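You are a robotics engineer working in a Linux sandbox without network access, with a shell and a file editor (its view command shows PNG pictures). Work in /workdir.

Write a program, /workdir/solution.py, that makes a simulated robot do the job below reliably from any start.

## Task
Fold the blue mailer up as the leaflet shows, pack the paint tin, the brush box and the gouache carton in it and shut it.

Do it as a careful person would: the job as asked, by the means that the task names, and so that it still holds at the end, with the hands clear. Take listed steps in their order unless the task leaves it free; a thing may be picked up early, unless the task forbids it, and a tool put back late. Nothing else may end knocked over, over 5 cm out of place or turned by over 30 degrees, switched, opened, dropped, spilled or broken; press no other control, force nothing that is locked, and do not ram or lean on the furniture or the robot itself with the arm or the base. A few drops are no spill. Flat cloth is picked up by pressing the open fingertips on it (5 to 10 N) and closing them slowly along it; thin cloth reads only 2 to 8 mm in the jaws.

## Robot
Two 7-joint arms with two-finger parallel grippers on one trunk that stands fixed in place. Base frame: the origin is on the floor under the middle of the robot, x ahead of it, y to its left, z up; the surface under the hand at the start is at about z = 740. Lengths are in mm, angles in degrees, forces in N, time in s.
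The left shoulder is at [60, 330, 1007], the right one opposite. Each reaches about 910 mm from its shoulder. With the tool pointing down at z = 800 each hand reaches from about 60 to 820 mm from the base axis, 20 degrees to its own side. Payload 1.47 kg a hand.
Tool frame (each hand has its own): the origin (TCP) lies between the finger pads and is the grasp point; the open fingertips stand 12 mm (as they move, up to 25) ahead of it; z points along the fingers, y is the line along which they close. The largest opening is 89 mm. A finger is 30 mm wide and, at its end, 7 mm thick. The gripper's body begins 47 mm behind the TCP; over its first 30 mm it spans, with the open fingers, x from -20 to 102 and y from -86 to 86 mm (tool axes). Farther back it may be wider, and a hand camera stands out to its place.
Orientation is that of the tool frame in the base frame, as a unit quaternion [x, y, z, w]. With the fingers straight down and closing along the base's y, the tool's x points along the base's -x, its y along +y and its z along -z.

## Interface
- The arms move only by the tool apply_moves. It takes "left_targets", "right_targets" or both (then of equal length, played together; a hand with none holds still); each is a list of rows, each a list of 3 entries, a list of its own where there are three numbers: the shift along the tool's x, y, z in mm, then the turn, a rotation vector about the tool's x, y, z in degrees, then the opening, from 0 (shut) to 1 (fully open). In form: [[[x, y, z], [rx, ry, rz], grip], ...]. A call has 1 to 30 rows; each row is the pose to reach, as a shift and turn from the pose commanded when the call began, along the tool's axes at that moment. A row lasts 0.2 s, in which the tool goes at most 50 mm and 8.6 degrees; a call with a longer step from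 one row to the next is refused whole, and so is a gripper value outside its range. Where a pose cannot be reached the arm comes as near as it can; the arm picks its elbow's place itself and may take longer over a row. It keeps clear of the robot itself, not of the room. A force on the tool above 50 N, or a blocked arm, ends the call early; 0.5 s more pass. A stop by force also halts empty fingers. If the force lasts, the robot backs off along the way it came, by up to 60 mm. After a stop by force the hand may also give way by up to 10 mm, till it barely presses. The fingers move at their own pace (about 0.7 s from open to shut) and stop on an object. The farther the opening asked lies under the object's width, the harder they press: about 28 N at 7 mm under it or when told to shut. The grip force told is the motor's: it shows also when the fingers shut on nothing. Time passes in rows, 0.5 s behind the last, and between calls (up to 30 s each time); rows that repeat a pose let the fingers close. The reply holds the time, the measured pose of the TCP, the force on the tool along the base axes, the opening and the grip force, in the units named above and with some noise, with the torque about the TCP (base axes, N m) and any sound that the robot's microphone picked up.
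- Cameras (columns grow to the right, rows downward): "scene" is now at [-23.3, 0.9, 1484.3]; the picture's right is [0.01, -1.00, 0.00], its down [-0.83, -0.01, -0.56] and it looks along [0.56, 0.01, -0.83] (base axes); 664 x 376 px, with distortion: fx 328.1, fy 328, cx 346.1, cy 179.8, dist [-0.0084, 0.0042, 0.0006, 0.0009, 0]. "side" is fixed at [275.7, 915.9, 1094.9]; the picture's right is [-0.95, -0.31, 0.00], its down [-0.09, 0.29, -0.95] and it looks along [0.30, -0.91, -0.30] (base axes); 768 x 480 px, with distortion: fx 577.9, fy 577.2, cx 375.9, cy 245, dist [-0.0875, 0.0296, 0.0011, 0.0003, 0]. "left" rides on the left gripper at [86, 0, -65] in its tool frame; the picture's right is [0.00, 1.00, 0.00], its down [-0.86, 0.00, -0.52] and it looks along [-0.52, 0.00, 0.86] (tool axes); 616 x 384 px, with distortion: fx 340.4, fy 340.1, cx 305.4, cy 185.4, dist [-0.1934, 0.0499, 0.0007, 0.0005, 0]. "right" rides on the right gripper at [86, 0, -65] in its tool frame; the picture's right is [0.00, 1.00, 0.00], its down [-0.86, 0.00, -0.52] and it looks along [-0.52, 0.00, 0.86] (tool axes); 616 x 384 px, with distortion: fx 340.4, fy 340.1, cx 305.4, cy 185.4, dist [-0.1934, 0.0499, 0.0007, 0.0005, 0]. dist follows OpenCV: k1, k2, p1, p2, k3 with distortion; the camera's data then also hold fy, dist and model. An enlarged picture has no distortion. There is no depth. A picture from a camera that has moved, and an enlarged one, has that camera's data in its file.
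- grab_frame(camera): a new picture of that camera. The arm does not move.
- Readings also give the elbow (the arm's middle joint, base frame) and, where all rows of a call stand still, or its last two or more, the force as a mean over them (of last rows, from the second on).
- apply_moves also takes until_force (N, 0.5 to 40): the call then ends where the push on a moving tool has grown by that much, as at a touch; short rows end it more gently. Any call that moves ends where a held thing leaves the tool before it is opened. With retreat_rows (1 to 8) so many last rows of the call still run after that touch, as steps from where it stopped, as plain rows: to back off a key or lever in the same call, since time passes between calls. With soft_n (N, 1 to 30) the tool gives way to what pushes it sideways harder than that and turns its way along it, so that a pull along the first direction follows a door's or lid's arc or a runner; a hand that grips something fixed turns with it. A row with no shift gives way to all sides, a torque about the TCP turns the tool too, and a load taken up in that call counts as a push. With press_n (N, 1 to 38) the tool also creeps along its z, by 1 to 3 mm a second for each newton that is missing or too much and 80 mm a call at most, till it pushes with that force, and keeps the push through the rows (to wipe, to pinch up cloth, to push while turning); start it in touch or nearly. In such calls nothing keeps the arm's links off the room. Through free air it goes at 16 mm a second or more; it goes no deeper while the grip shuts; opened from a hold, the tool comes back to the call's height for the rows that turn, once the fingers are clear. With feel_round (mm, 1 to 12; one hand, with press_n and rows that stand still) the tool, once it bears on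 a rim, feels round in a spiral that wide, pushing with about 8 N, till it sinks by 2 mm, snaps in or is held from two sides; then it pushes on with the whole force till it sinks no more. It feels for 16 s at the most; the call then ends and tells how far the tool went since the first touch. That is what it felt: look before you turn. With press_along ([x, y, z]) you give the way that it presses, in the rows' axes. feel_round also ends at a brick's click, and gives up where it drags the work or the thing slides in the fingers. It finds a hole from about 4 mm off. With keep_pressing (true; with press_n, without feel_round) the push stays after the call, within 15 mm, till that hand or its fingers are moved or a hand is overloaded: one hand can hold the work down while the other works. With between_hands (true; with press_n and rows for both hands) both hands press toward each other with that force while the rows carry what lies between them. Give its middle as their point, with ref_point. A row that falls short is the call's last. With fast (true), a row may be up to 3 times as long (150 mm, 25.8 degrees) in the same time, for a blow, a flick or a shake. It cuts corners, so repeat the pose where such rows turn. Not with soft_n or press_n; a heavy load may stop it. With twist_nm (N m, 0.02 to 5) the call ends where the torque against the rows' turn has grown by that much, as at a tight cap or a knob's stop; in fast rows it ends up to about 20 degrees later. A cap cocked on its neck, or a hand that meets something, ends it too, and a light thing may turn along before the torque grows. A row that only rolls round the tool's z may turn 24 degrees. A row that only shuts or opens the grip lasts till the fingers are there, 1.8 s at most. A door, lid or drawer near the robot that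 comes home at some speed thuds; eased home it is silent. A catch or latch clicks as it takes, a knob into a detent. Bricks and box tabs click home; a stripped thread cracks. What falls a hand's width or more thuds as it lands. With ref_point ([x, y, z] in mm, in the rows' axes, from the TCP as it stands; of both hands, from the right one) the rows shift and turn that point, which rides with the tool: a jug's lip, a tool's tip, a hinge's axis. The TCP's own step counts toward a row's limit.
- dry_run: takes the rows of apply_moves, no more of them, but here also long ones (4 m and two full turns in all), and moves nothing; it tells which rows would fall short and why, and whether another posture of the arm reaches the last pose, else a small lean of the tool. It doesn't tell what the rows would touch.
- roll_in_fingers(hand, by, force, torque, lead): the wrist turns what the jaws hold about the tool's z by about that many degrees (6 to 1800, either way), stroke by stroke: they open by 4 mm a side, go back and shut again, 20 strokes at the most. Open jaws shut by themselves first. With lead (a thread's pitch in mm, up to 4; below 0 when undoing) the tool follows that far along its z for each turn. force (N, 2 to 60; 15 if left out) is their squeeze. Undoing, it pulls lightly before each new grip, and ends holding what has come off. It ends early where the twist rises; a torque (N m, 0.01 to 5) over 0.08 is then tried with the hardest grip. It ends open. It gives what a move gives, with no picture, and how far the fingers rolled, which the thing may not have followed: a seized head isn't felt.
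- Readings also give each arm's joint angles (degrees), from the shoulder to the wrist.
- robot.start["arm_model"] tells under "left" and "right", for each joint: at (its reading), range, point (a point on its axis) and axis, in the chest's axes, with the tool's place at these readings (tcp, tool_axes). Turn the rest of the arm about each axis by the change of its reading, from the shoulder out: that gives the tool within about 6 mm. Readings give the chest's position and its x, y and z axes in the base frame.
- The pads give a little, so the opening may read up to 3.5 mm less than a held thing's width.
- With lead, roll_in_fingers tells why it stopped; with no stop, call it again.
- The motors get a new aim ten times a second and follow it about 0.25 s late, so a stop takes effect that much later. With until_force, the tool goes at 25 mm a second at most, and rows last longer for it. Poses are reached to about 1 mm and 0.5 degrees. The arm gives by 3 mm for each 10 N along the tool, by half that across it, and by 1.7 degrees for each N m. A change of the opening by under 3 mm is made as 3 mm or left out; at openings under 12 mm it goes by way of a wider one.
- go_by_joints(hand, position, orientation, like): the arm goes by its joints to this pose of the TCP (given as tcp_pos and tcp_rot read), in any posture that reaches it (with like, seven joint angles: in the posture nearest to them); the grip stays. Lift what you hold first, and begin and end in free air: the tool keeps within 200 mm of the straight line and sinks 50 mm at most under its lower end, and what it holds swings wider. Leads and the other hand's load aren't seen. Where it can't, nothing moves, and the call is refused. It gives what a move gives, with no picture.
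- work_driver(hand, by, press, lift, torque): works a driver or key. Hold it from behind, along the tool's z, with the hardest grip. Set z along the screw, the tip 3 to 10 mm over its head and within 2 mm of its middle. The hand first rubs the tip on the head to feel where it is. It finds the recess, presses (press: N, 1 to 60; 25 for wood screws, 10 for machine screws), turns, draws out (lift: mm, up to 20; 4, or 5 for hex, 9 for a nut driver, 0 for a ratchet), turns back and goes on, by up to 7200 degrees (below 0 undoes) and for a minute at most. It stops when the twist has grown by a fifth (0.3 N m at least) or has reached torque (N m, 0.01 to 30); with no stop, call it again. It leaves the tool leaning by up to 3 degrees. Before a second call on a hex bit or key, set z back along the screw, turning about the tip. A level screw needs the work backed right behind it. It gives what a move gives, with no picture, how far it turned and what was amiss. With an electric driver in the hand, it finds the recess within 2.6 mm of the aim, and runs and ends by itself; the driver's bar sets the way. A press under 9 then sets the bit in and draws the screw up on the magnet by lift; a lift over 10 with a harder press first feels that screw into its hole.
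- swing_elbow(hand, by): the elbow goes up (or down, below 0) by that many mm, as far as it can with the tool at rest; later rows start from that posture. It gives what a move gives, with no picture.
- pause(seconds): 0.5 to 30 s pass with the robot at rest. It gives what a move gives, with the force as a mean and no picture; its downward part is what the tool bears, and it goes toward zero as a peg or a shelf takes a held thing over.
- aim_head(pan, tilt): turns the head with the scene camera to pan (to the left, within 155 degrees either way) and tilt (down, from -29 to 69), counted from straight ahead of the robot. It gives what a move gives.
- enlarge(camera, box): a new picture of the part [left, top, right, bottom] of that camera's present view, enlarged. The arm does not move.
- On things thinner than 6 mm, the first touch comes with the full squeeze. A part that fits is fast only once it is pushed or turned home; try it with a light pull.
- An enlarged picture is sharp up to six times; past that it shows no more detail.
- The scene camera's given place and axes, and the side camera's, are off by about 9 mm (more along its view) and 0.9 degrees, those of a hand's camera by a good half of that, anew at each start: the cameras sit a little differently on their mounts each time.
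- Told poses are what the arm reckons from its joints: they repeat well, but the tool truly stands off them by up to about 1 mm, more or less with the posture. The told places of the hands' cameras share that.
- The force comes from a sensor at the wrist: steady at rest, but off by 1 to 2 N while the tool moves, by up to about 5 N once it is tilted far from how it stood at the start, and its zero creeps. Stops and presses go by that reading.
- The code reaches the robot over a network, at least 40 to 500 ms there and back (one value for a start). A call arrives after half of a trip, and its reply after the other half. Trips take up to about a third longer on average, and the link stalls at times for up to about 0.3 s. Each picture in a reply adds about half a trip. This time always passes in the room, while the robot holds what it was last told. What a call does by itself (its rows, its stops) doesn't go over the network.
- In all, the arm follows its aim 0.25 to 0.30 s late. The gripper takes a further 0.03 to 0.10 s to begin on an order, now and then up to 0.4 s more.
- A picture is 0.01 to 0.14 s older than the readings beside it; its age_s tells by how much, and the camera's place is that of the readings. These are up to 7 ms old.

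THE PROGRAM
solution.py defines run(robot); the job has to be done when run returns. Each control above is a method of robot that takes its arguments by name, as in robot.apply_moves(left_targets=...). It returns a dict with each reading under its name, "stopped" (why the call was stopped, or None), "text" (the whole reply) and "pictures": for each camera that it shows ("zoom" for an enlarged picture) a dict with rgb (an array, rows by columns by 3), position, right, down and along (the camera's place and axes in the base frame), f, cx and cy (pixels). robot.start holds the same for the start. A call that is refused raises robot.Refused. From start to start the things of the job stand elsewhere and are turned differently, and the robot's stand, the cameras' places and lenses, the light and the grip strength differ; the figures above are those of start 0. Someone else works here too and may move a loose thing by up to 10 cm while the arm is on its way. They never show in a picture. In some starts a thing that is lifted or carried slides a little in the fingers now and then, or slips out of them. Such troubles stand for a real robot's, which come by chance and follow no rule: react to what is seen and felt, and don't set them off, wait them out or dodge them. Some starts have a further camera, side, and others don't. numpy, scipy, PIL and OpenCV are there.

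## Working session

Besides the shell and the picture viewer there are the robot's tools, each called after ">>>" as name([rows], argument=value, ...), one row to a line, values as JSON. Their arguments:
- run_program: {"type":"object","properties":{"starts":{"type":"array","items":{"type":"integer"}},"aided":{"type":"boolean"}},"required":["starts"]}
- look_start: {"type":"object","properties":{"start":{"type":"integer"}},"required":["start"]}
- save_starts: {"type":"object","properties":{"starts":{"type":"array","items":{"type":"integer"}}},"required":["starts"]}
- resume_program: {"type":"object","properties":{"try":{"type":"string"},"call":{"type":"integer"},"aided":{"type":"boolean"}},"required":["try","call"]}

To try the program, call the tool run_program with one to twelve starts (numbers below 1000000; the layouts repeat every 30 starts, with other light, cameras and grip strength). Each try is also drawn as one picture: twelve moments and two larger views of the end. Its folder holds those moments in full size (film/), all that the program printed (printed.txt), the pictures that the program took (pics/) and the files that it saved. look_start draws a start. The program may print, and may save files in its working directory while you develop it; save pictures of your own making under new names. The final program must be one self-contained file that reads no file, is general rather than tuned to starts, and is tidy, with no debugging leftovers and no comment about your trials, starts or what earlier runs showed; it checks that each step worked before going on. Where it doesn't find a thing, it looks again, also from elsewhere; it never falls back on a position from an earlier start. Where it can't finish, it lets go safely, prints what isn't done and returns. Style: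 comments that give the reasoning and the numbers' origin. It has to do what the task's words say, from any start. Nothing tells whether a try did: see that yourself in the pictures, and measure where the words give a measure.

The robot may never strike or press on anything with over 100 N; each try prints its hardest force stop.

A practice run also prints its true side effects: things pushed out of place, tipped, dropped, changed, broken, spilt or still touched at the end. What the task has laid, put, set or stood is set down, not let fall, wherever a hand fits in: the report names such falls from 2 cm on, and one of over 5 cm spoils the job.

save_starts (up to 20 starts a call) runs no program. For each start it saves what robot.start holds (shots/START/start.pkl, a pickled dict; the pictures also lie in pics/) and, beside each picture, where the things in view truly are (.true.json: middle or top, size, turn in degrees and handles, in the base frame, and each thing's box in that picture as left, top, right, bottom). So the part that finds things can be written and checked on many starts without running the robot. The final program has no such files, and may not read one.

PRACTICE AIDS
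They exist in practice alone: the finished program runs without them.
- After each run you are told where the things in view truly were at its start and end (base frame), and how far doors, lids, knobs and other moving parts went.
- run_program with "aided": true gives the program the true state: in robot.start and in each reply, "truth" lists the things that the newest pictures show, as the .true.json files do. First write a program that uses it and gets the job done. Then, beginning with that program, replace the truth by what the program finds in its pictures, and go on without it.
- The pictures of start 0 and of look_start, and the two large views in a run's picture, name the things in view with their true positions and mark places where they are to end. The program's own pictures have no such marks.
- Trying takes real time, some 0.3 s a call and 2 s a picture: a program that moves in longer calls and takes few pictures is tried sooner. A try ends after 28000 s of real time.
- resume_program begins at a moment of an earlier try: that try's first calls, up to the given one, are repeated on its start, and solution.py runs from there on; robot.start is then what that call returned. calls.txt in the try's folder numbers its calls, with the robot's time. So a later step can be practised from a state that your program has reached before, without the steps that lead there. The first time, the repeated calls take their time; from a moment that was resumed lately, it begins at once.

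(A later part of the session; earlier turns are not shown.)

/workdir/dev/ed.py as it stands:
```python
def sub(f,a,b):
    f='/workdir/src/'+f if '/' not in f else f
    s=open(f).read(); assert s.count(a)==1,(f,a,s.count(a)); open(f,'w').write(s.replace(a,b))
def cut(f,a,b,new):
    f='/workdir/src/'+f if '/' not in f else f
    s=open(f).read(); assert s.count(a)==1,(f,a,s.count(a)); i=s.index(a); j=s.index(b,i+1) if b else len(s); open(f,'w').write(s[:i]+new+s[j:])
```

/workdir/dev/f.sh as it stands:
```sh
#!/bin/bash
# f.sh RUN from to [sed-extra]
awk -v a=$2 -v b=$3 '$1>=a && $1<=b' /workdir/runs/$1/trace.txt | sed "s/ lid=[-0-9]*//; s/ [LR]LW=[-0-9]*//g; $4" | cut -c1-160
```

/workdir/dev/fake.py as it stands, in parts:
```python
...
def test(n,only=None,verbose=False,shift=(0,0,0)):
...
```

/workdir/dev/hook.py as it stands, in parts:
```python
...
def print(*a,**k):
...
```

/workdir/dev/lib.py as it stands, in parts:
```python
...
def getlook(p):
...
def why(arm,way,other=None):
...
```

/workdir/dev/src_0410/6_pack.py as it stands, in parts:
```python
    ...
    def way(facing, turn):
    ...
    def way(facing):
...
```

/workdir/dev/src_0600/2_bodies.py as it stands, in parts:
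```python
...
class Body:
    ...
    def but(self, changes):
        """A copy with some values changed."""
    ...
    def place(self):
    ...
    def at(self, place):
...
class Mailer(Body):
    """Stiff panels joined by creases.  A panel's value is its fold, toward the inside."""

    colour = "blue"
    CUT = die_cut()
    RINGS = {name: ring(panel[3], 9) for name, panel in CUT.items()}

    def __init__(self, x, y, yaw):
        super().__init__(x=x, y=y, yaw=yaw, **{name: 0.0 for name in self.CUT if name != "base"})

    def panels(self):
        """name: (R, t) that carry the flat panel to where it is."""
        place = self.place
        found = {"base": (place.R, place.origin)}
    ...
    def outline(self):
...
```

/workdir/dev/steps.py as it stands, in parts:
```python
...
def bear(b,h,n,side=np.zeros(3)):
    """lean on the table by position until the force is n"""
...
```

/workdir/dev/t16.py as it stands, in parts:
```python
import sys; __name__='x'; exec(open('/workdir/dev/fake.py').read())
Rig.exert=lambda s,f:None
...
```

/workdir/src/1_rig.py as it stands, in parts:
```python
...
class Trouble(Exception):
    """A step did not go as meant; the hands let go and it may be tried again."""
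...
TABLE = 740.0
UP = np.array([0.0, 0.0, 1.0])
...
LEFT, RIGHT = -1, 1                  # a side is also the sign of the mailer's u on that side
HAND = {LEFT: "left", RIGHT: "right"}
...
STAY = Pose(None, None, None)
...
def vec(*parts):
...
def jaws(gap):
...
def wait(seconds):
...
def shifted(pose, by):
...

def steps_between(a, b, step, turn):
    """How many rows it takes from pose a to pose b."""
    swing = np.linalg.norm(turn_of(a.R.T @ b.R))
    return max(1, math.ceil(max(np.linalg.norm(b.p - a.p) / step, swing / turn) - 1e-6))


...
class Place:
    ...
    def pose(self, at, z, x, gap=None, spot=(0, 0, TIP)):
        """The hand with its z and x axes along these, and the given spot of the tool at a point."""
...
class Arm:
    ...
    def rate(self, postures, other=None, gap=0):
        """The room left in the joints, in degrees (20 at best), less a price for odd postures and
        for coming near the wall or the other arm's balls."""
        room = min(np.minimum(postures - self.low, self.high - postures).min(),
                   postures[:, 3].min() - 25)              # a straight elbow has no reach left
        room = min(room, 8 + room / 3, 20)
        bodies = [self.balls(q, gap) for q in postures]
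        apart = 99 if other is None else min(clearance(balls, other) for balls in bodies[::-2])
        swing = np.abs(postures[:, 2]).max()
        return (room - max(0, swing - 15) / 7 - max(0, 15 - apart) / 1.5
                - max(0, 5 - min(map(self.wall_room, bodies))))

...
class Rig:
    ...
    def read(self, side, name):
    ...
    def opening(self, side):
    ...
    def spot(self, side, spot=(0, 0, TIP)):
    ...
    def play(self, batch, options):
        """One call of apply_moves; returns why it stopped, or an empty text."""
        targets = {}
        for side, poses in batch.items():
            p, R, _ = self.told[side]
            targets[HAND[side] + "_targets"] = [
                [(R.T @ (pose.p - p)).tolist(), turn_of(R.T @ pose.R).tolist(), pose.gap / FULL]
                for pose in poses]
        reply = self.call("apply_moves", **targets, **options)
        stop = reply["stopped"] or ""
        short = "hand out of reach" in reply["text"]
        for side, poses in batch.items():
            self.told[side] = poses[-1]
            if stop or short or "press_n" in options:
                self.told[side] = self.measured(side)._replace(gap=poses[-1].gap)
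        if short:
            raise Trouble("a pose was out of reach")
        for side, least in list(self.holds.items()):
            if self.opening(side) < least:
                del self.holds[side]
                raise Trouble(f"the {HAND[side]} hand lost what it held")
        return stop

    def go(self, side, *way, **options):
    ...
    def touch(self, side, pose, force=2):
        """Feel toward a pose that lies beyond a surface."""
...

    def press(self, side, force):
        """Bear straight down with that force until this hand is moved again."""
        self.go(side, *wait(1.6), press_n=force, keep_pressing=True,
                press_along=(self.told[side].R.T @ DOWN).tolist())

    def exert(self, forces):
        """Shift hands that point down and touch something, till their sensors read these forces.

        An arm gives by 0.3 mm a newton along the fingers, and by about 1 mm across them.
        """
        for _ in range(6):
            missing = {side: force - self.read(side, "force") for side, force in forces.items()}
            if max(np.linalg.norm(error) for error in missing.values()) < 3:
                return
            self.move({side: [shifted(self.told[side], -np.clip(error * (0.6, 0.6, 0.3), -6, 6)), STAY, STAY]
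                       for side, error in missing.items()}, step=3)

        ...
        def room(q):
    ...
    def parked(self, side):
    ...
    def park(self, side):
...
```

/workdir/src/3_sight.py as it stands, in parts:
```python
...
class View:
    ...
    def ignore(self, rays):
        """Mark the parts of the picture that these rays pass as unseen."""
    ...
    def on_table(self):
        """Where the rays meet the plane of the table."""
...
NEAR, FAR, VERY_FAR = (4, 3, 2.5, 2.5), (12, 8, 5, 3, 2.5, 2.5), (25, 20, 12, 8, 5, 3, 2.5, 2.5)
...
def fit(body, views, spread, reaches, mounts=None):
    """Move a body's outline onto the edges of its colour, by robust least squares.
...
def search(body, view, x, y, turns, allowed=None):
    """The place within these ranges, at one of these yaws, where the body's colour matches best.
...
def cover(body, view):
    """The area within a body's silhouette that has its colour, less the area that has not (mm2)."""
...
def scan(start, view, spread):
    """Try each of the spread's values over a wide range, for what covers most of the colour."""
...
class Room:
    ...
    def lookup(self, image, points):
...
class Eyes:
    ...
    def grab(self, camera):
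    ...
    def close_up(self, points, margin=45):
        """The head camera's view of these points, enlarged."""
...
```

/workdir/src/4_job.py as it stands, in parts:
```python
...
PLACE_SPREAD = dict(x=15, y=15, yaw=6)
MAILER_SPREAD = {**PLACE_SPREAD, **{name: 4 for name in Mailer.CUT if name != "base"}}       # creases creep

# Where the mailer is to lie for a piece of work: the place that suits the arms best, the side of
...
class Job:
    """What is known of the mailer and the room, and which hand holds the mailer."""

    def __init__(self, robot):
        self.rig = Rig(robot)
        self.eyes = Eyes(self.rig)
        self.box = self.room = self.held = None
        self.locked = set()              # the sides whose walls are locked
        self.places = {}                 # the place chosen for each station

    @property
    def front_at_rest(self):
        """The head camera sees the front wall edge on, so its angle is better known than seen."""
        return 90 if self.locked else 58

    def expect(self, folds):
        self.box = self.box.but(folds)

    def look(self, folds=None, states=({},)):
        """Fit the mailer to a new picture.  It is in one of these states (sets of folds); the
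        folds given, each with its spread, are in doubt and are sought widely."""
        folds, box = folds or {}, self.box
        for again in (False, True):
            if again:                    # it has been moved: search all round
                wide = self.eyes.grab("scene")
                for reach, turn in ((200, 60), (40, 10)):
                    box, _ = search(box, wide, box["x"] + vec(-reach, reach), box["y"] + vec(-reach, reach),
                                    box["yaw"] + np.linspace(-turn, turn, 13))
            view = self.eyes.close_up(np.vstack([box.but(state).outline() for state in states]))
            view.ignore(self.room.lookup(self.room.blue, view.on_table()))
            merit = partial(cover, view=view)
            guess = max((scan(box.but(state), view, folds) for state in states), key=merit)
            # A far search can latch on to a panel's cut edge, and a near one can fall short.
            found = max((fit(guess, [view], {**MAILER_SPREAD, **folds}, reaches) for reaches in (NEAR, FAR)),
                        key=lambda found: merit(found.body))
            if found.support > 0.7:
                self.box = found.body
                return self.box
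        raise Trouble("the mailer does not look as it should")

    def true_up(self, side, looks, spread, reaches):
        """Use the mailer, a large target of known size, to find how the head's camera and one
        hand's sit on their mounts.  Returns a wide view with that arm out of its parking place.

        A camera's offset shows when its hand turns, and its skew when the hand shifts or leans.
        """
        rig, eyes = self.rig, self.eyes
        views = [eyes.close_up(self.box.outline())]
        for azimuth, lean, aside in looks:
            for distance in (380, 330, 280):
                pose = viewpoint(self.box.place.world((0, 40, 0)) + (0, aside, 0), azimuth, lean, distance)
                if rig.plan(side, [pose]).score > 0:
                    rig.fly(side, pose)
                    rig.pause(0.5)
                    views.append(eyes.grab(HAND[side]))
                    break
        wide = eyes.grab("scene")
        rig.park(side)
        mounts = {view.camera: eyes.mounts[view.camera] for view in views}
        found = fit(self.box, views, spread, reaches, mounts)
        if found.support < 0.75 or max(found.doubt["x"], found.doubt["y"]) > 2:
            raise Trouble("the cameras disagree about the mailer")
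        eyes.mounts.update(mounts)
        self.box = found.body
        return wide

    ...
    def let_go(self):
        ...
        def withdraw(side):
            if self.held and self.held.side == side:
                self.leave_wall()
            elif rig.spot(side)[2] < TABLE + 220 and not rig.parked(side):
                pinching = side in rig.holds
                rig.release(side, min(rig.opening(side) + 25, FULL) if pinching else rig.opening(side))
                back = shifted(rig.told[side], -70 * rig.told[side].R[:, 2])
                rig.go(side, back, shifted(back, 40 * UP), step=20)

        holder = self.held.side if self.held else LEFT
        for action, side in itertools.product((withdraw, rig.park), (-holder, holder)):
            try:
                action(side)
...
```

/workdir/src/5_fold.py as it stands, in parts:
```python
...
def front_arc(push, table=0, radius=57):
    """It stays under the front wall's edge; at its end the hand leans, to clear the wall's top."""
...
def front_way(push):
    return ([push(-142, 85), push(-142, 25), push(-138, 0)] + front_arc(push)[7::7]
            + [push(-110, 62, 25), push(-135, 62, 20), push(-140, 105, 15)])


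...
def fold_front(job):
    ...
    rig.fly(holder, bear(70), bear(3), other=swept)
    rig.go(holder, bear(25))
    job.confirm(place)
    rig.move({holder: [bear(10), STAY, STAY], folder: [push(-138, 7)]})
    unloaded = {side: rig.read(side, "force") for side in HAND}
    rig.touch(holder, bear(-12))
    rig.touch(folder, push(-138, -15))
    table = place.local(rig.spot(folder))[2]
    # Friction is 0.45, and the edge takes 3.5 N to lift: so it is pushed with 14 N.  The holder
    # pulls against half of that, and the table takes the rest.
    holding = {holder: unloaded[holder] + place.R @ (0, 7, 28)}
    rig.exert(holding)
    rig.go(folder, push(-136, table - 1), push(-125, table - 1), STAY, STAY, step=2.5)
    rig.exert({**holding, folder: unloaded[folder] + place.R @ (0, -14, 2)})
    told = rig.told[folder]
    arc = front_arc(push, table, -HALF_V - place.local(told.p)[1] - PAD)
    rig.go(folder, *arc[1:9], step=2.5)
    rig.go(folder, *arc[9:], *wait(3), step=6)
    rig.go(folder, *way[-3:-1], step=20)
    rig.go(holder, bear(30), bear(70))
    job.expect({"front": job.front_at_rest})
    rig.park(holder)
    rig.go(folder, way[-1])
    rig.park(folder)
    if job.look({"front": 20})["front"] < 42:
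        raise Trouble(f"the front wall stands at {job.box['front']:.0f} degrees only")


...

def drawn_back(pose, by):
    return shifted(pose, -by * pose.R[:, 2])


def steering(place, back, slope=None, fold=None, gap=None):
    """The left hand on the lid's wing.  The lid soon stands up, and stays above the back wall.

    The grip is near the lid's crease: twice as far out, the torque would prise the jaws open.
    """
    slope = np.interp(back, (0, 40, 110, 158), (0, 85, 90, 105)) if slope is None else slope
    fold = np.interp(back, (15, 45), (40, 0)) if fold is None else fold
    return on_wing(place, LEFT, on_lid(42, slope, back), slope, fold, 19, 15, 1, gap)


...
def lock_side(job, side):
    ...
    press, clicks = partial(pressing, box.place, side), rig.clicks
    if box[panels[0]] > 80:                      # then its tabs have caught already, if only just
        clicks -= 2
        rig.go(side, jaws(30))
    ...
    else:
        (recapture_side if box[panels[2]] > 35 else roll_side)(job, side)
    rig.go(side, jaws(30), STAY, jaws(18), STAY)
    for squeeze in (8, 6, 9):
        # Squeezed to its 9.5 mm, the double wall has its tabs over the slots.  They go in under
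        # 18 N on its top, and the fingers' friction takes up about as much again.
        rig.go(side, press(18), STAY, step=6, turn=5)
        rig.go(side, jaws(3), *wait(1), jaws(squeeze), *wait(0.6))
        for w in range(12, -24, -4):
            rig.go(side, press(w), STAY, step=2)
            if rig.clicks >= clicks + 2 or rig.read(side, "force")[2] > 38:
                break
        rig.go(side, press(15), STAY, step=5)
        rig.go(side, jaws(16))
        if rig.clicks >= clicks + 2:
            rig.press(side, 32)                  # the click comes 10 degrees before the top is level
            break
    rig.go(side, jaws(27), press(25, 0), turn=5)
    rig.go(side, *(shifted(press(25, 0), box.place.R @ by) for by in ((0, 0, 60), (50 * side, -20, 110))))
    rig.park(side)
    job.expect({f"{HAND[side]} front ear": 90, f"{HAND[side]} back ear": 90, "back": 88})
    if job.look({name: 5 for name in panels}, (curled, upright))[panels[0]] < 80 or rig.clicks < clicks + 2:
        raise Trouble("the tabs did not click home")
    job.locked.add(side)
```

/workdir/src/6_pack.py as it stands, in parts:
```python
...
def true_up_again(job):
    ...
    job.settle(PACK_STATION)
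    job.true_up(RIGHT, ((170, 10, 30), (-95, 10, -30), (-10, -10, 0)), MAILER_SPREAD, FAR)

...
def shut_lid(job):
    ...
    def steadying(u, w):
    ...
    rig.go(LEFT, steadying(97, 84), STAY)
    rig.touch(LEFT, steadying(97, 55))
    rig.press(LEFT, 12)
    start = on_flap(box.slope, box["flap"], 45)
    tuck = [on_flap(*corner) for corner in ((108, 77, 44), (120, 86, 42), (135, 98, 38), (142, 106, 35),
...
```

```bash
cd /workdir; dev/f.sh 079_start6 25 42; echo; dev/f.sh 079_start6 52 68; echo; dev/f.sh 079_start15 25 40
```

```text
26 apply 38s |l -40,31,13 F0,-0,0 g0 |r -45,-144,7 F-0,-0,0 g0 |  @-2,-1,1 0
27 apply 40s |l -41,31,5 F0,-0,1 g0 |r -45,-144,7 F0,-0,0 g0 |  @-2,-1,1 0
28 apply 42s |l -41,31,5 F0,-0,1 g0 |r -45,-144,1 F0,-0,1 g0 |  @-2,-1,1 0
29 apply 43s |l -41,31,4 F1,2,7 g0 |r -45,-144,1 F0,-0,0 g0 |  @-2,-1,1 0
30 apply 45s |l -40,31,4 F-1,2,19 g0 |r -45,-144,1 F0,-0,0 g0 |  @-2,-1,1 0
31 apply 47s |l -40,31,4 F-0,4,22 g0 |r -45,-144,1 F0,-0,0 g0 |  @-2,-1,1 0
32 apply 48s |l -40,31,4 F0,6,25 g0 |r -45,-144,1 F0,-0,0 g0 |  @-2,-1,1 0
33 apply 49s |l -41,31,3 F0,7,26 g0 |r -45,-144,1 F0,-0,0 g0 |  @-2,-1,1 0
34 apply 51s |l -41,31,3 F0,7,26 g0 |r -45,-137,1 F5,-10,6 g0 |  @-2,-1,1 0
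35 apply 53s |l -41,31,3 F0,6,28 g0 |r -45,-137,1 F-1,-9,2 g0 |  @-2,-1,1 0
36 apply 54s |l -41,31,3 F0,6,28 g0 |r -45,-137,1 F1,-13,4 g0 |  @-2,-1,1 0
37 apply 60s |l -41,31,3 F0,6,29 g0 |r -45,-113,40 F0,-0,0 g0 |  @-2,-1,1 0
38 apply 66s |l -41,31,4 F0,6,28 g0 |r -44,-54,54 F0,-0,0 g0 |  @-2,-1,1 0
39 apply 69s |l -41,31,4 F0,5,29 g0 |r -45,-140,60 F0,-0,0 g0 |  @-2,-1,1 0
40 apply 70s |l -41,31,72 F0,-0,-0 g0 |r -45,-140,59 F0,-0,0 g0 |  @-2,-4,1 0
41 go_by 72s |r -45,-141,59 F0,-0,0 g0 |  @-2,-4,1 0
42 apply 73s |r -45,-146,102 F0,-0,0 g0 |  @-2,-4,1 0

52 apply 89s |l -41,31,13 F0,-0,0 g0 |r -45,-144,7 F0,-0,0 g0 |  @-2,-1,1 0
53 apply 91s |l -41,31,5 F-0,-0,1 g0 |r -45,-144,7 F0,-0,0 g0 |  @-2,-1,1 0
54 apply 93s |l -41,31,5 F-0,-0,1 g0 |r -45,-144,1 F0,-0,1 g0 |  @-2,-1,1 0
55 apply 94s |l -41,31,4 F1,3,8 g0 |r -45,-144,1 F0,-0,0 g0 |  @-2,-1,1 0
56 apply 96s |l -41,31,4 F-1,1,20 g0 |r -45,-145,1 F0,-0,0 g0 |  @-2,-1,1 0
57 apply 98s |l -41,31,4 F0,6,22 g0 |r -45,-144,1 F0,-0,0 g0 |  @-2,-1,1 0
58 apply 99s |l -41,31,4 F0,6,26 g0 |r -45,-145,1 F0,-0,0 g0 |  @-2,-1,1 0
59 apply 101s |l -41,31,4 F0,6,25 g0 |r -45,-137,1 F3,-9,5 g0 |  @-2,-1,1 0
60 apply 103s |l -41,31,4 F-0,6,27 g0 |r -45,-137,1 F2,-12,4 g0 |  @-2,-1,1 0
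61 apply 104s |l -41,31,4 F1,7,27 g0 |r -45,-137,1 F3,-13,4 g0 |  @-2,-1,1 0
62 apply 105s |l -41,31,4 F1,7,27 g0 |r -45,-137,1 F-2,-12,2 g0 |  @-2,-1,1 0
63 apply 106s |l -41,31,4 F0,6,29 g0 |r -45,-136,1 F1,-14,3 g0 |  @-2,-1,1 0
64 apply 112s |l -41,31,4 F0,7,28 g0 |r -45,-123,40 F7,-16,6 g0 | FW=35 @-2,-1,1 0
65 apply 118s |l -41,31,4 F0,6,29 g0 |r -46,-50,66 F1,0,14 g0 | FW=104 @-2,-1,1 0
66 apply 120s |l -41,31,4 F-0,6,30 g0 |r -44,-141,60 F-0,-0,1 g0 | FW=57 @-2,-1,1 0
67 apply 122s |l -41,30,73 F0,0,0 g0 |r -44,-141,60 F0,-0,0 g0 | FW=57 @-2,-3,1 0
68 go_by 123s |r -45,-142,60 F0,-0,0 g0 | FW=57 @-2,-3,1 0

25 apply 42s |l 45,29,11 F-0,-0,-0 g0 |r 45,-144,7 F0,0,0 g0 |  @-0,-1,1 -1
26 apply 45s |l 45,29,5 F-0,0,1 g0 |r 45,-144,7 F-0,0,-0 g0 |  @-0,-1,1 -1
27 apply 47s |l 45,29,5 F0,0,1 g0 |r 45,-144,-2 F0,-0,0 g0 |  @-0,-1,1 -1
28 apply 49s |l 45,29,4 F-1,3,8 g0 |r 44,-144,-2 F-0,-0,0 g0 |  @-0,-1,1 -1
29 apply 51s |l 45,29,3 F-4,1,22 g0 |r 44,-144,-2 F-0,0,-0 g0 |  @-0,-1,1 -1
30 apply 52s |l 45,28,3 F-0,7,20 g0 |r 45,-144,-2 F-0,0,-0 g0 |  @-0,-1,1 -1
31 apply 54s |l 45,29,3 F-2,5,28 g0 |r 45,-144,-2 F0,0,-0 g0 |  @-0,-1,1 -1
32 apply 56s |l 45,29,3 F-2,5,27 g0 |r 45,-138,-2 F3,-11,6 g0 |  @-0,-1,1 -1
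33 apply 58s |l 45,29,3 F0,7,26 g0 |r 45,-138,-2 F-2,-11,3 g0 |  @-0,-1,1 -1
34 apply 59s |l 45,29,3 F-2,6,29 g0 |r 45,-137,-2 F1,-14,5 g0 |  @-0,-1,1 -1
35 apply 65s |l 45,29,3 F-2,6,28 g0 |r 45,-124,37 F4,-17,7 g0 | FW=35 @-0,-1,1 -1
36 apply 71s |l 45,29,3 F-2,6,29 g0 |r 44,-54,54 F-1,-2,5 g0 | FW=104 @-0,-1,1 -1
37 apply 73s |l 45,29,3 F-2,5,29 g0 |r 45,-141,60 F-0,0,0 g0 | FW=57 @-0,-1,1 -1
38 apply 75s |l 45,28,71 F-1,-0,0 g0 |r 45,-141,60 F-0,0,0 g0 | FW=57 @-1,-3,2 -1
39 go_by 80s |r 45,-141,60 F-0,-0,0 g0 | FW=57 @-1,-3,2 -1
40 apply 81s |r 45,-146,104 F-0,0,1 g0 | FW=57 @-1,-3,2 -1
```

```bash
cd /workdir; cat dev/fake.py
```

```text
exec(open('/workdir/dev/lib.py').read())
DBG=len(sys.argv)==2
class Fake(StartOnly):
    def __init__(s,n):
        super().__init__(n); r=Rig(s); s.arms=r.arms; s.q={k:r.read(k,'joint angles') for k in HAND}; s.cmd=dict(r.told); s.t=0; s.stat={}; s.job=None; s.f=0; s.via=0; b=r.balls(RIGHT); s.y0=(b[:,1]-b[:,3]).min()
    def low(s,k,v):
        if v<s.stat.get(k,(999,))[0]: s.stat[k]=(v,s.t)
    def check(s,side,kind):
        a=s.arms[side]; q=s.q[side]; B=a.balls(q,s.cmd[side].gap)
        s.low('jnt',np.minimum(q-a.low,a.high-q).min()); s.low('elb',q[3]-25)
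        O=s.arms[-side].balls(s.q[-side],s.cmd[-side].gap); D=np.linalg.norm(B[:,None,:3]-O[None,:,:3],axis=2)-B[:,None,3]-O[None,:,3]; s.low('arm'+kind,D.min())
        if D.min()<3 and DBG: i,j=np.unravel_index(D.argmin(),D.shape); print('  near',kind,side,round(D.min()),i-len(B),j-len(O),B[i],O[j],q)
        s.low('wall'+kind,(B[:,1]-B[:,3]).min()-min(s.job.rig.arms[RIGHT].bound,s.y0 if s.t<8 else 0)); s.low('tab',(B[:-8,2]-B[:-8,3]).min()-TABLE)
        if s.job.room is not None:
            tall=s.job.room.balls[s.job.room.balls[:,2]>TABLE+70]
            if len(tall): s.low('leaf',clearance(B,tall)+15)
            if kind=='F': s.low('boxF',clearance(B,s.job.box.balls()))
    def reply(s,stopped=None,text=''):
        o=dict(stopped=stopped,text=text,time_s=s.t); s.f=2-s.f
        for k,h in HAND.items():
            p,R,g=s.cmd[k]; o.update({h+'_tcp_pos':p,h+'_tcp_rot':Rotation.from_matrix(R).as_quat(),h+'_opening':4.5 if g<1 else g+(5 if round(g) in (31,21,47) else 0),h+'_joint angles':s.q[k],h+'_force':vec(s.t*3%17,0,25)})
        return o
    def apply_moves(s,until_force=None,**k):
        T={side:k[h+'_targets'] for side,h in HAND.items() if h+'_targets' in k}; n=len(next(iter(T.values()))); c0=dict(s.cmd); text=''; stop=None
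        if until_force and until_force<5: n=max(1,int(n*0.45 if until_force==2 else n*0.9)); stop='as much as was asked'
        for i in range(n):
            for side,rows in T.items():
                d,r,g=rows[i]; p,R,_=c0[side]; P=Pose(p+R@d,R@Rotation.from_rotvec(np.radians(r)).as_matrix(),g*FULL); assert 0<=g<=1,g
                assert np.linalg.norm(P.p-s.cmd[side].p)<=50 and np.linalg.norm(turn_of(P.R.T@s.cmd[side].R))<8.6
                q=s.arms[side].reach(P,s.q[side])
                if q is None: text='hand out of reach'; continue
                s.q[side]=q; s.cmd[side]=P
                if abs(P.gap-8)<0.01: text+='\nheard: click, click'
            if i%3==0 or i==n-1:
                for side in T: s.check(side,'')
        s.t+=0.2*n+1; return s.reply(stop,text)
    def go_by_joints(s,hand,position,orientation,like):
        side=LEFT if hand=='left' else RIGHT; q0=s.q[side]; q1=np.array(like)
        for q in np.linspace(q0,q1,int(abs(q1-q0).max()/8)+3): s.q[side]=q; s.check(side,'F')
        s.cmd[side]=Pose(np.array(position),Rotation.from_quat(orientation).as_matrix(),s.cmd[side].gap); s.t+=2+abs(q1-q0).max()/60; return s.reply()
    def pause(s,seconds): s.t+=seconds+0.5; return s.reply()
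    def aim_head(s,**k): return s.reply()
NAMES={'red':'paint tin','green':'brush box','white':'gouache carton'}
Rig.exert=lambda s,f:None
def test(n,only=None,verbose=False,shift=(0,0,0)):
    global find,fit,refind,is_packed
    r=Fake(n); job=Job(r); r.job=job; T=layout(n); m=T['blue mailer']
    job.box=Mailer(*m['centre'][:2],m['yaw']); v=job.eyes.view('scene',r.start['pictures']['scene']); job.room=Room([v],job.box)
    job.box=Mailer(*(vec(*m['centre'][:2],m['yaw'])+shift))
    job.rig.arms[RIGHT].bound=min(-445,job.room.right_end+45)
    job.rig.things=lambda:[job.box.balls(),job.room.balls]
    def look(folds=None,states=({},)):
        job.box=job.box.but(states[-1] if len(states)==2 else states[0]); return job.box
    job.look=look; job.confirm=lambda *a:None
    job.eyes.grab=lambda c:type('V',(),dict(camera=c)); job.eyes.close_up=lambda *a:type('V',(),dict(camera='scene',hide=None))
    def find(job,g):
        t=T.get(NAMES[g.colour]) or T['goods board']; return g.but(dict(x=t['centre'][0],y=t['centre'][1],yaw=t['yaw'],z=757))
    refind=lambda g,*a,**k:g; seq=itertools.cycle((False,True)); is_packed=lambda *a:next(seq)
    fit=lambda b,*a,**k: Fit(b,1,dict(x=0,y=0))
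    LIM=dict(jnt=6,elb=0,arm=5,armF=5,wall=-3,wallF=-3,tab=5,leaf=10,boxF=5); out=[]; t0=time.time()
    for name,step in (('park',lambda job:[job.rig.park(s) for s in (RIGHT,LEFT)]+[job.true_up(LEFT, ((95, 15, 60), (10, 0, 0), (-85, -5, -60)),0,0)]),)+STEPS[1:only]:
        r.stat={}
        try: step(job)
        except Trouble as t: out.append(f'{name}: TROUBLE {t}'); break
        bad={k:round(v[0]) for k,v in r.stat.items() if verbose or v[0]<LIM[k]}
        if bad: out.append(f'{name[-22:]}: {bad}'.replace("'",''))
    print(n,f't={r.t:.0f} cpu={time.time()-t0:.0f}',' '.join(f'({p.x:.0f},{p.y:.0f},{p.yaw:.0f})' for p in job.places.values()),*out,sep='\n   ' if verbose else ' | ',flush=True)
if __name__=='__main__':
    for n in sys.argv[1:]: test(int(n),verbose=len(sys.argv)==2)
```

```bash
cd /workdir; cat > /tmp/e.py <<'E'
exec(open('/workdir/dev/ed.py').read())
# press -> gone
cut('1_rig.py','    def press(self, side, force):','    def exert(','')
sub('1_rig.py','if stop or short or "press_n" in options:','if stop or short:')
sub('1_rig.py','''        return (room - max(0, swing - 15) / 7 - max(0, 15 - apart) / 1.5
''','''        return (room - max(0, swing - 15) / 7 - max(0, 15 - apart) / 1.5 - 2 * max(0, 3 - apart)
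''')
sub('6_pack.py','''    rig.touch(LEFT, steadying(97, 55))
    rig.press(LEFT, 12)
''','''    unloaded = rig.read(LEFT, "force")
    rig.touch(LEFT, steadying(97, 55))
    rig.exert({LEFT: unloaded + 13 * UP})
''')
sub('6_pack.py','MAILER_SPREAD, FAR)','job.spread(job.box), FAR)')
sub('5_fold.py','''    return ([push(-142, 85), push(-142, 25), push(-138, 0)] + front_arc(push)[7::7]
            + [push(-110, 62, 25), push(-135, 62, 20), push(-140, 105, 15)])
''','''    return [push(-142, 85), push(-142, 25), push(-138, 0), *front_arc(push)[7::7], push(-130, 55), push(-135, 105)]
''')
sub('5_fold.py','''so it is pushed with 14 N.  The holder
    # pulls against half of that, and the table takes the rest.
    holding = {holder: unloaded[holder] + place.R @ (0, 7, 28)}''','''so it is pushed with twice the 8 N
    # that it needs.  The holder pulls against half of that, and the table takes the rest.
    holding = {holder: unloaded[holder] + place.R @ (0, 8, 29)}''')
sub('5_fold.py','place.R @ (0, -14, 2)})','place.R @ (0, -17, 2)})')
sub('5_fold.py','push(-136, table - 1), push(-125, table - 1)','push(-136, table - 1), push(-123, table - 1)')
sub('5_fold.py','''    rig.go(folder, *way[-3:-1], step=20)
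    rig.go(holder, bear(30), bear(70))
    job.expect({"front": job.front_at_rest})
    rig.park(holder)
    rig.go(folder, way[-1])
    rig.park(folder)
''','''    job.expect({"front": job.front_at_rest})
    rig.go(folder, way[-2], step=15, turn=5)
    rig.go(holder, bear(30), bear(70))
    rig.park(holder)
    rig.go(folder, way[-1])
    rig.park(folder)
''')
cut('5_fold.py','    rig.go(side, jaws(30), STAY, jaws(18), STAY)\n',None,'''    rig.go(side, jaws(30), STAY, jaws(18), STAY)
    for squeeze in (8, 6, 9):
        # Squeezed to its 9.5 mm, the double wall has its tabs over the slots.  They go in under
        # 18 N on its top, and the fingers' friction takes up about as much again.
        rig.go(side, press(18), STAY, step=6, turn=5)
        rig.go(side, jaws(3), *wait(1))
        if rig.opening(side) < 6.5:
            raise Trouble("the side wall is not between the fingers")
        rig.go(side, jaws(squeeze), *wait(0.6))
        for w in range(12, -24, -4):
            rig.go(side, press(w), STAY, step=2)
            if rig.clicks >= clicks + 2 or rig.read(side, "force")[2] > 38:
                break
        rig.go(side, press(15), STAY, step=5)
        rig.go(side, jaws(16))
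        if rig.clicks >= clicks + 2:
            job.locked.add(side)
            rig.go(side, press(-14), step=1.5, until_force=32)      # the click comes before the top is level
            break
    rig.go(side, press(20), jaws(27), press(25, 0), step=10, turn=5)
    rig.go(side, *(shifted(press(25, 0), box.place.R @ by) for by in ((0, 0, 60), (50 * side, -20, 110))))
    rig.park(side)
    if job.look({name: 5 for name in panels}, (curled, upright))[panels[0]] < 80:
        job.locked.discard(side)
    if side not in job.locked:
        raise Trouble("the tabs did not click home")
''')
sub('4_job.py','''MAILER_SPREAD = {**PLACE_SPREAD, **{name: 4 for name in Mailer.CUT if name != "base"}}       # creases creep
''','')
cut('4_job.py','    def expect(self, folds):','    def true_up(','''    @property
    def fast(self):
        """The creases that the locked side walls hold square."""
        return {name: 90 for side in self.locked for name in Mailer.CREASES
                if name == "front" or name.startswith(HAND[side]) and "wing" not in name}

    def spread(self, box):
        """What may change between two looks: the place, and folded creases, which creep."""
        return {**PLACE_SPREAD, **{name: 4 for name in Mailer.CREASES if box[name] and name not in self.fast}}

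    def expect(self, folds):
        self.box = self.box.but(folds)

    def look(self, folds=None, states=({},)):
        """Fit the mailer to a new picture.  It is in one of these states (sets of folds); the
        folds given, each with its spread, are in doubt and are sought widely."""
        folds, box = folds or {}, self.box.but(self.fast)
        for attempt in range(3):
            if attempt == 1:             # it has been moved: search all round
                wide = self.eyes.grab("scene")
                for reach, turn in ((200, 60), (40, 10)):
                    box, _ = search(box, wide, box["x"] + vec(-reach, reach), box["y"] + vec(-reach, reach),
                                    box["yaw"] + np.linspace(-turn, turn, 13))
            if attempt == 2:             # or a panel has been bent
                folds = {**{name: 12 for name in Mailer.CREASES if name not in self.fast}, **folds}
            view = self.eyes.close_up(np.vstack([box.but(state).outline() for state in states]))
            view.ignore(self.room.lookup(self.room.blue, view.on_table()))
            merit = partial(cover, view=view)
            guess = max((scan(box.but(state), view, folds) for state in states), key=merit)
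            # A far search can latch on to a panel's cut edge, and a near one can fall short.
            found = max((fit(guess, [view], {**self.spread(guess), **folds}, reaches) for reaches in (NEAR, FAR)),
                        key=lambda found: merit(found.body) * (1 + found.support / 5))
            if found.support > 0.7:
                self.box = found.body
                return self.box
            if attempt == 1:
                box = box.at(found.body.place)
        raise Trouble("the mailer does not look as it should")

''')
sub('4_job.py','''                back = shifted(rig.told[side], -70 * rig.told[side].R[:, 2])
                rig.go(side, back, shifted(back, 40 * UP), step=20)

        holder = self.held.side if self.held else LEFT
        for action, side in itertools.product((withdraw, rig.park), (-holder, holder)):
''','''                rig.go(side, drawn_back(rig.told[side], 70), step=20)

        def rise(side):
            if rig.spot(side)[2] < TABLE + 220 and not rig.parked(side):
                rig.go(side, shifted(rig.told[side], 40 * UP), step=20)

        holder = self.held.side if self.held else LEFT
        for side, action in (*itertools.product((-holder, holder), (withdraw, rise)),
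                             (-holder, rig.park), (holder, rig.park)):
''')
cut('5_fold.py','def drawn_back(pose, by):','def steering(','')
sub('1_rig.py','def steps_between(','''def drawn_back(pose, by):
    return shifted(pose, -by * pose.R[:, 2])


def steps_between(''')
sub('2_bodies.py','''    RINGS = {name''','''    CREASES = [name for name in CUT if name != "base"]
    RINGS = {name''')
sub('2_bodies.py','{name: 0.0 for name in self.CUT if name != "base"}','dict.fromkeys(self.CREASES, 0.0)')
E
python3 /tmp/e.py && dev/mk.sh dev "VERB=0; TRIES=3"; cat > dev/t28.py <<'E'
exec(open('/workdir/dev/lib.py').read())
TN={'front':'front wall','back':'back wall','flap':'tuck flap','left wing':'left lid wing','right wing':'right lid wing'}
for f in ('079_start24/look_164','079_start6/look_189','079_start6/look_203','079_start15/look_170'):
    D,V,p,fo=getlook('/workdir/runs/'+f+'.pkl'); T=D['truth']; m=T['blue mailer']; view=V[0]; t=time.time()
    folds={n:12 for n in Mailer.CREASES}
    g=scan(p.at(fo.place),view,folds)
    r=max((fit(g,V,{**PLACE_SPREAD,**folds},re_) for re_ in (NEAR,FAR)),key=lambda r:cover(r.body,V[0])*(1+0.2*r.support))
    print(f,round(r.support,2),vec(r.body['x'],r.body['y'])-m['centre'][:2],' '.join(f"{n}={r.body[n]:.0f}/{T.get(TN.get(n,n),{'now':0})['now']:.0f}" for n in folds),round(time.time()-t))
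E
OMP_NUM_THREADS=1 python3 dev/t28.py
```

```text
079_start24/look_164 0.81 [-1.   0.6] front=71/87 back=87/88 lid=-13/-14 flap=-1/0 left front ear=80/65 left back ear=86/79 left wing=-0/-1 left outer wall=-0/0 left wall top=3/1 left inner wall=-1/1 right front ear=81/90 right back ear=57/90 right wing=-0/0 right outer wall=33/90 right wall top=36/87 right inner wall=1/93 1
079_start6/look_189 0.62 [ 3.8 -2.9] front=94/88 back=88/89 lid=-16/-17 flap=-2/0 left front ear=80/64 left back ear=86/81 left wing=-1/-1 left outer wall=-1/0 left wall top=1/1 left inner wall=1/1 right front ear=80/90 right back ear=94/90 right wing=1/0 right outer wall=33/90 right wall top=30/88 right inner wall=2/92 1
079_start6/look_203 0.61 [ 4.4 -3.4] front=90/88 back=88/89 lid=-17/-17 flap=-2/0 left front ear=80/64 left back ear=85/81 left wing=-1/-1 left outer wall=-1/0 left wall top=5/1 left inner wall=1/1 right front ear=80/90 right back ear=94/90 right wing=1/0 right outer wall=33/90 right wall top=30/88 right inner wall=2/92 1
079_start15/look_170 0.9 [ 1.3 -1.5] front=91/87 back=83/83 lid=-22/-20 flap=-3/0 left front ear=80/81 left back ear=84/80 left wing=0/-1 left outer wall=-0/0 left wall top=2/-0 left inner wall=2/-0 right front ear=90/81 right back ear=90/82 right wing=0/0 right outer wall=-5/1 right wall top=-5/0 right inner wall=16/-0 1
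```

```bash
cd /workdir; cat > /tmp/e.py <<'E'
exec(open('/workdir/dev/ed.py').read())
sub('5_fold.py','''            job.locked.add(side)
            rig.go''','''            job.locked.add(side)
            job.expect({"back": 88})
            rig.go''')
sub('/workdir/dev/fake.py',"4.5 if g<1 else g+(5 if round(g) in (31,21,47) else 0)","4.5 if g<1 else g+(5 if round(g) in (31,21,47,3) else 0)")
sub('/workdir/dev/fake.py',"Rig.exert=lambda s,f:None","Rig.exert=lambda s,f:None; Job.spread=lambda s,b:0")
E
python3 /tmp/e.py; export OMP_NUM_THREADS=1; (python3 dev/fake.py 23 24 14 12 26 20 28 1 > /tmp/a0 2>&1 & python3 dev/fake.py 3 5 7 8 9 10 11 13 > /tmp/a1 2>&1; wait); cat /tmp/a0 /tmp/a1
```

```text
23 | t=703 cpu=25 | (420,245,-66) (430,200,-112) (475,300,-112) (455,140,-93) | ding up the front wall: {arm: -2} | ing the left side wall: {arm: -2}
24 | t=707 cpu=30 | (450,245,-66) (430,200,-112) (475,300,-112) (455,140,-93) | ding up the front wall: {jnt: 5} | ing the left side wall: {arm: -2}
14 | t=675 cpu=22 | (450,245,-66) (385,230,-112) (445,330,-112) (455,140,-93) | ing the left side wall: {arm: -2}
12 | t=673 cpu=29 | (450,245,-66) (430,200,-112) (475,300,-112) (455,140,-93) | ing the left side wall: {arm: -2}
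26 | t=710 cpu=28 | (450,245,-66) (430,200,-112) (475,300,-112) (455,140,-93) | ding up the front wall: {jnt: 2} | ing the left side wall: {arm: -2}
20 | t=673 cpu=25 | (450,245,-66) (430,200,-112) (475,300,-112) (455,140,-93) | ing the left side wall: {arm: -2}
28 | t=700 cpu=35 | (450,245,-66) (430,200,-112) (475,300,-112) (455,140,-93) | ing the left side wall: {arm: -2}
1 | t=682 cpu=28 | (450,245,-66) (430,200,-112) (475,300,-112) (455,140,-93) | ing the left side wall: {arm: -2}
3 | t=684 cpu=29 | (450,245,-66) (445,200,-112) (475,300,-112) (455,140,-93) | ing the left side wall: {arm: -2}
5 | t=683 cpu=37 | (480,245,-66) (460,230,-105) (475,300,-112) (455,140,-93) | ing the left side wall: {arm: -2}
7 | t=682 cpu=33 | (450,245,-66) (430,200,-112) (475,300,-112) (455,140,-93) | ing the left side wall: {arm: -2}
8 | t=683 cpu=27 | (450,245,-66) (430,200,-112) (475,300,-112) (455,140,-93) | ing the left side wall: {arm: -2}
9 | t=686 cpu=37 | (465,245,-66) (445,230,-105) (475,300,-112) (455,140,-93) | ing the left side wall: {arm: -2}
10 | t=685 cpu=36 | (450,245,-66) (430,200,-112) (475,300,-112) (455,140,-93) | ing the left side wall: {arm: -2}
11 | t=682 cpu=26 | (450,245,-66) (430,200,-112) (475,300,-112) (455,140,-93) | ing the left side wall: {arm: -2}
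13 | t=676 cpu=31 | (450,245,-66) (430,200,-112) (475,300,-112) (455,140,-93) | ing the left side wall: {arm: -2}
```

```bash
cd /workdir; export OMP_NUM_THREADS=1; python3 dev/fake.py 23 2>&1 | cut -c1-220 | head -40
```

```text
  near  1 3 -16 -23 [ 312.7  294.7 1061.2   46. ] [ 382.7  250.2 1118.5   52. ] [ 94.7  61.9 -48.2  65.8  44.4  69.9 151.4]
  near  1 -2 -16 -23 [ 316.5  293.8 1064.8   46. ] [ 382.7  250.2 1118.5   52. ] [ 94.3  61.8 -48.3  65.4  44.3  70.3 151.2]
  near  -1 2 -7 -10 [428.4 236.  880.   22. ] [379.7 239.7 876.5  25. ] [ 23.9  -1.4 -18.8 143.3  -0.7  38.  163.7]
  near  -1 2 -7 -10 [428.4 236.  880.   22. ] [379.7 239.7 876.5  25. ] [ 23.9  -1.4 -18.8 143.3  -0.7  38.  163.7]
  near  -1 2 -7 -10 [428.7 237.  873.3  22. ] [379.7 239.7 876.5  25. ] [ 23.9  -0.3 -18.8 143.6  -0.2  36.7 163.2]
  near  -1 -2 -7 -10 [417.5 262.5 867.   22. ] [379.7 239.7 876.5  25. ] [ 23.8  -2.6 -20.1 147.5  -1.6  35.  163. ]
23
   t=703 cpu=30
   (420,245,-66) (430,200,-112) (475,300,-112) (455,140,-93)
   park: {jnt: 29, elb: 86, armF: 220, wallF: 0, tab: 205, leaf: 236, boxF: 215}
   ding up the front wall: {jnt: 14, elb: 39, arm: -2, wall: 11, tab: 61, leaf: 231, armF: 31, wallF: 0, boxF: 47}
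   lding up the back wall: {jnt: 24, elb: 65, armF: 116, wallF: 4, tab: 30, leaf: 294, boxF: 61, arm: 96, wall: 53}
   lding in the left ears: {jnt: 43, elb: 45, armF: 120, wallF: 609, tab: 49, leaf: 239, boxF: 43, arm: 56, wall: 53}
   ding in the right ears: {jnt: 19, elb: 38, arm: 89, wall: 11, tab: 49, leaf: 183, armF: 93, wallF: 5, boxF: 33}
   ng the right side wall: {jnt: 22, elb: 44, arm: 21, wall: 11, tab: 40, leaf: 256, armF: 56, wallF: 10, boxF: 57}
   ing the left side wall: {jnt: 11, elb: 52, arm: -2, wall: 53, tab: 40, leaf: 270, armF: 64, wallF: 5, boxF: 20}
   opening the lid wide: {jnt: 51, elb: 64, arm: 42, wall: 53, tab: 109, leaf: 61, armF: 42, wallF: 5, boxF: 25}
   measuring the tray: {jnt: 46, elb: 44, armF: 142, wallF: 6, tab: 205, leaf: 189, boxF: 142}
   packing the paint tin: {jnt: 25, elb: 60, arm: 197, wall: 5, tab: 79, leaf: 236, armF: 197, wallF: 1, boxF: 66}
   packing the brush box: {jnt: 37, elb: 60, arm: 196, wall: 11, tab: 81, leaf: 242, armF: 196, wallF: 8, boxF: 69}
   ing the gouache carton: {jnt: 38, elb: 60, arm: 195, wall: 11, tab: 82, leaf: 246, armF: 195, wallF: 10, boxF: 72}
   olding the lids wings: {jnt: 13, elb: 24, armF: 66, wallF: 11, tab: 26, leaf: 143, boxF: 19, arm: 46, wall: 15}
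   shutting the lid: {jnt: 27, elb: 38, arm: 44, wall: 11, tab: 95, leaf: 238, armF: 113, wallF: 6, boxF: 65}
```

```bash
cd /workdir; cat > dev/t29.py <<'E'
import sys; A=sys.argv[1:]; sys.argv=['x','1','2','3']
exec(open('/workdir/dev/fake.py').read().replace("if __name__=='__main__':","if 0:"))
_sf=share_front
def share_front(job):
    b=_sf(job); p=job.box.place
    print(f'   at {p.x:.0f},{p.y:.0f},{p.yaw:.0f} score {b[0]:.0f}',*( [b[1],b[2].args[1:],b[3].args[2:],'|',why(job.rig.arms[b[1]],front_way(b[2])),'|',why(job.rig.arms[-b[1]],[b[3](70),b[3](3)],b[4])] if len(b)>1 else []))
    return b
for n in A: test(int(n),only=2)
E
export OMP_NUM_THREADS=1; (python3 dev/t29.py $(seq 0 14) > /tmp/a0 2>&1 & python3 dev/t29.py $(seq 15 29) > /tmp/a1 2>&1; wait); cat /tmp/a0 /tmp/a1 | cut -c1-220
```

```text
   at 510,226,-120 score 15 -1 (-45, -1) (90, 25, 1) | score 17 jnt4 26 elb 149 swing -4 wall 659 | score 20 jnt2 60 elb 71 swing 1 wall 98 apart 21
0 | t=70 cpu=5 | 
   at 410,220,-149 score 14 -1 (-45, -1) (0, 15, 1) | score 15 jnt4 21 elb 156 swing -10 wall 667 | score 20 jnt2 66 elb 74 swing 1 wall 103 apart 23
1 | t=68 cpu=4 | 
   at 402,117,-103 score 18 1 (45, -1) (-45, 25, -1) | score 20 jnt4 54 elb 124 swing -13 wall 193 | score 20 jnt4 62 elb 118 swing 1 wall 429 apart 39
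2 | t=66 cpu=4 | 
   at 581,255,-71 score 18 1 (45, 1) (-45, 25, -1) | score 20 jnt7 42 elb 74 swing -11 wall 63 | score 20 jnt2 75 elb 88 swing 1 wall 635 apart 39
3 | t=72 cpu=7 | 
   at 595,258,-88 score 17 1 (45, -1) (-45, 25, -1) | score 20 jnt2 64 elb 63 swing -13 wall 58 | score 19 jnt2 67 elb 77 swing 25 wall 599 apart 39
4 | t=69 cpu=7 | 
   at 579,260,-72 score 18 1 (45, 1) (-45, 25, -1) | score 20 jnt7 40 elb 73 swing -12 wall 68 | score 20 jnt2 75 elb 88 swing 1 wall 637 apart 39
5 | t=69 cpu=8 | 
   at 481,225,-81 score 18 1 (-45, -1) (-45, 25, -1) | score 20 jnt2 71 elb 77 swing -15 wall 58 | score 20 jnt4 64 elb 116 swing 1 wall 670 apart 28
6 | t=67 cpu=4 | 
   at 516,285,-71 score 18 1 (45, -1) (-45, 25, -1) | score 20 jnt2 73 elb 80 swing -13 wall 53 | score 20 jnt4 74 elb 106 swing 1 wall 665 apart 39
7 | t=68 cpu=6 | 
   at 535,232,-113 score 16 -1 (-45, -1) (90, 25, 1) | score 18 jnt4 29 elb 146 swing 5 wall 649 | score 19 jnt2 53 elb 58 swing 1 wall 123 apart 21
8 | t=70 cpu=5 | 
   at 527,219,-64 score 19 1 (45, 1) (0, 15, 1) | score 20 jnt7 47 elb 96 swing -12 wall 73 | score 20 jnt7 53 elb 97 swing 0 wall 583 apart 23
9 | t=74 cpu=7 | 
   at 532,275,-62 score 19 1 (45, 1) (0, 15, 1) | score 20 jnt7 49 elb 81 swing -10 wall 53 | score 20 jnt7 56 elb 98 swing 0 wall 635 apart 23
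10 | t=75 cpu=8 | 
   at 474,235,-126 score 14 -1 (-45, -1) (90, 25, 1) | score 15 jnt4 22 elb 154 swing -10 wall 670 | score 20 jnt2 64 elb 80 swing 0 wall 63 apart 21
11 | t=73 cpu=4 | 
   at 450,284,-117 score 14 1 (45, -1) (-45, 25, -1) | score 19 jnt2 61 elb 59 swing -12 wall 53 | score 16 jnt4 63 elb 116 swing 0 wall 576 apart 9
12 | t=65 cpu=5 | 
   at 522,204,-29 score 19 1 (45, 1) (0, 15, -1) | score 20 jnt4 75 elb 93 swing 9 wall 88 | score 20 jnt4 73 elb 107 swing 1 wall 606 apart 23
13 | t=67 cpu=6 | 
   at 429,302,-121 score 13 1 (45, -1) (-45, 25, -1) | score 15 jnt4 48 elb 45 swing -12 wall 53 | score 16 jnt4 57 elb 122 swing 25 wall 590 apart 12
14 | t=67 cpu=4 | 
   at 387,173,-83 score 19 1 (45, -1) (0, 15, 1) | score 20 jnt4 54 elb 122 swing -16 wall 163 | score 20 jnt4 53 elb 126 swing 0 wall 517 apart 23
15 | t=70 cpu=3 | 
   at 452,117,-150 score 17 -1 (-45, -1) (0, 15, 1) | score 18 jnt4 30 elb 146 swing 3 wall 606 | score 20 jnt2 75 elb 89 swing 1 wall 148 apart 23
16 | t=68 cpu=4 | 
   at 405,244,-82 score 4 -1 (45, 1) (90, 8, 1) | score 7 jnt4 10 elb 165 swing -33 wall 514 | score 8 jnt2 68 elb 82 swing 25 wall 113 apart 2
17 | t=69 cpu=5 |  | ding up the front wall: {arm: -1}
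   at 471,167,-76 score 19 1 (-45, -1) (0, 15, 1) | score 20 jnt4 74 elb 99 swing -16 wall 98 | score 20 jnt4 61 elb 118 swing 0 wall 596 apart 18
18 | t=72 cpu=3 | 
   at 567,270,-76 score 18 1 (45, -1) (-45, 25, -1) | score 20 jnt2 68 elb 72 swing -13 wall 73 | score 20 jnt2 76 elb 90 swing 0 wall 638 apart 35
19 | t=66 cpu=6 | 
   at 346,109,-120 score 8 1 (-45, 1) (-45, 25, -1) | score 12 jnt7 26 elb 96 swing 50 wall 168 | score 18 jnt4 55 elb 124 swing 25 wall 476 apart 13
20 | t=66 cpu=4 | 
   at 383,99,-80 score 19 1 (45, -1) (0, 15, 1) | score 20 jnt4 38 elb 138 swing -11 wall 162 | score 20 jnt7 50 elb 119 swing 0 wall 447 apart 23
21 | t=70 cpu=3 | 
   at 554,261,-114 score 15 -1 (45, -1) (90, 25, 1) | score 17 jnt4 26 elb 148 swing -5 wall 602 | score 20 jnt2 65 elb 80 swing 2 wall 53 apart 21
22 | t=70 cpu=6 | 
   at 345,241,-103 score -65 -1 (-45, 1) (90, 8, 1) | score -9 jnt7 -1 elb 161 swing -70 wall 619 | score -57 jnt2 54 elb 71 swing 50 wall 53 apart -22
   at 413,225,-103 score 4 1 (-45, 1) (0, 15, 1) | score 7 jnt7 16 elb 64 swing -60 wall 53 | score 9 jnt4 53 elb 126 swing -25 wall 604 apart 2
23 | t=95 cpu=8 |  | ding up the front wall: {arm: -2}
   at 391,235,-81 score -11 -1 (45, 1) (90, 8, 1) | score 7 jnt4 8 elb 166 swing 25 wall 502 | score 5 jnt2 71 elb 87 swing 25 wall 73 apart 1
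   at 460,246,-81 score 18 1 (-45, -1) (-45, 25, -1) | score 20 jnt2 69 elb 73 swing -14 wall 73 | score 20 jnt4 60 elb 120 swing 1 wall 684 apart 27
24 | t=87 cpu=7 |  | ding up the front wall: {jnt: 5}
   at 468,216,-104 score 15 1 (45, -1) (-45, 25, -1) | score 20 jnt2 79 elb 93 swing -15 wall 83 | score 16 jnt4 70 elb 110 swing 0 wall 527 apart 9
25 | t=65 cpu=4 | 
   at 382,194,-82 score -31 -1 (45, 1) (90, 8, 1) | score 11 jnt4 12 elb 163 swing 21 wall 464 | score 5 jnt2 69 elb 97 swing 50 wall 103 apart 2
   at 451,204,-82 score 19 1 (45, -1) (0, 15, 1) | score 20 jnt4 66 elb 109 swing -17 wall 103 | score 20 jnt7 63 elb 114 swing 0 wall 544 apart 18
26 | t=97 cpu=7 |  | ding up the front wall: {jnt: 2}
   at 503,281,-80 score 18 1 (45, -1) (-45, 25, -1) | score 20 jnt2 74 elb 81 swing -15 wall 63 | score 20 jnt4 73 elb 107 swing 1 wall 640 apart 31
27 | t=65 cpu=5 | 
   at 427,207,-105 score -31 -1 (-45, 1) (90, 8, 1) | score 4 jnt4 7 elb 167 swing 36 wall 596 | score 10 jnt2 62 elb 66 swing 0 wall 98 apart 2
   at 475,194,-105 score 13 1 (-45, -1) (-45, 25, -1) | score 20 jnt2 64 elb 66 swing -14 wall 98 | score 15 jnt4 75 elb 105 swing 25 wall 590 apart 9
28 | t=89 cpu=8 | 
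   at 496,195,-43 score 19 1 (45, 1) (0, 15, 1) | score 20 jnt4 64 elb 105 swing 0 wall 53 | score 20 jnt7 36 elb 109 swing 1 wall 591 apart 23
29 | t=75 cpu=5 | 
```

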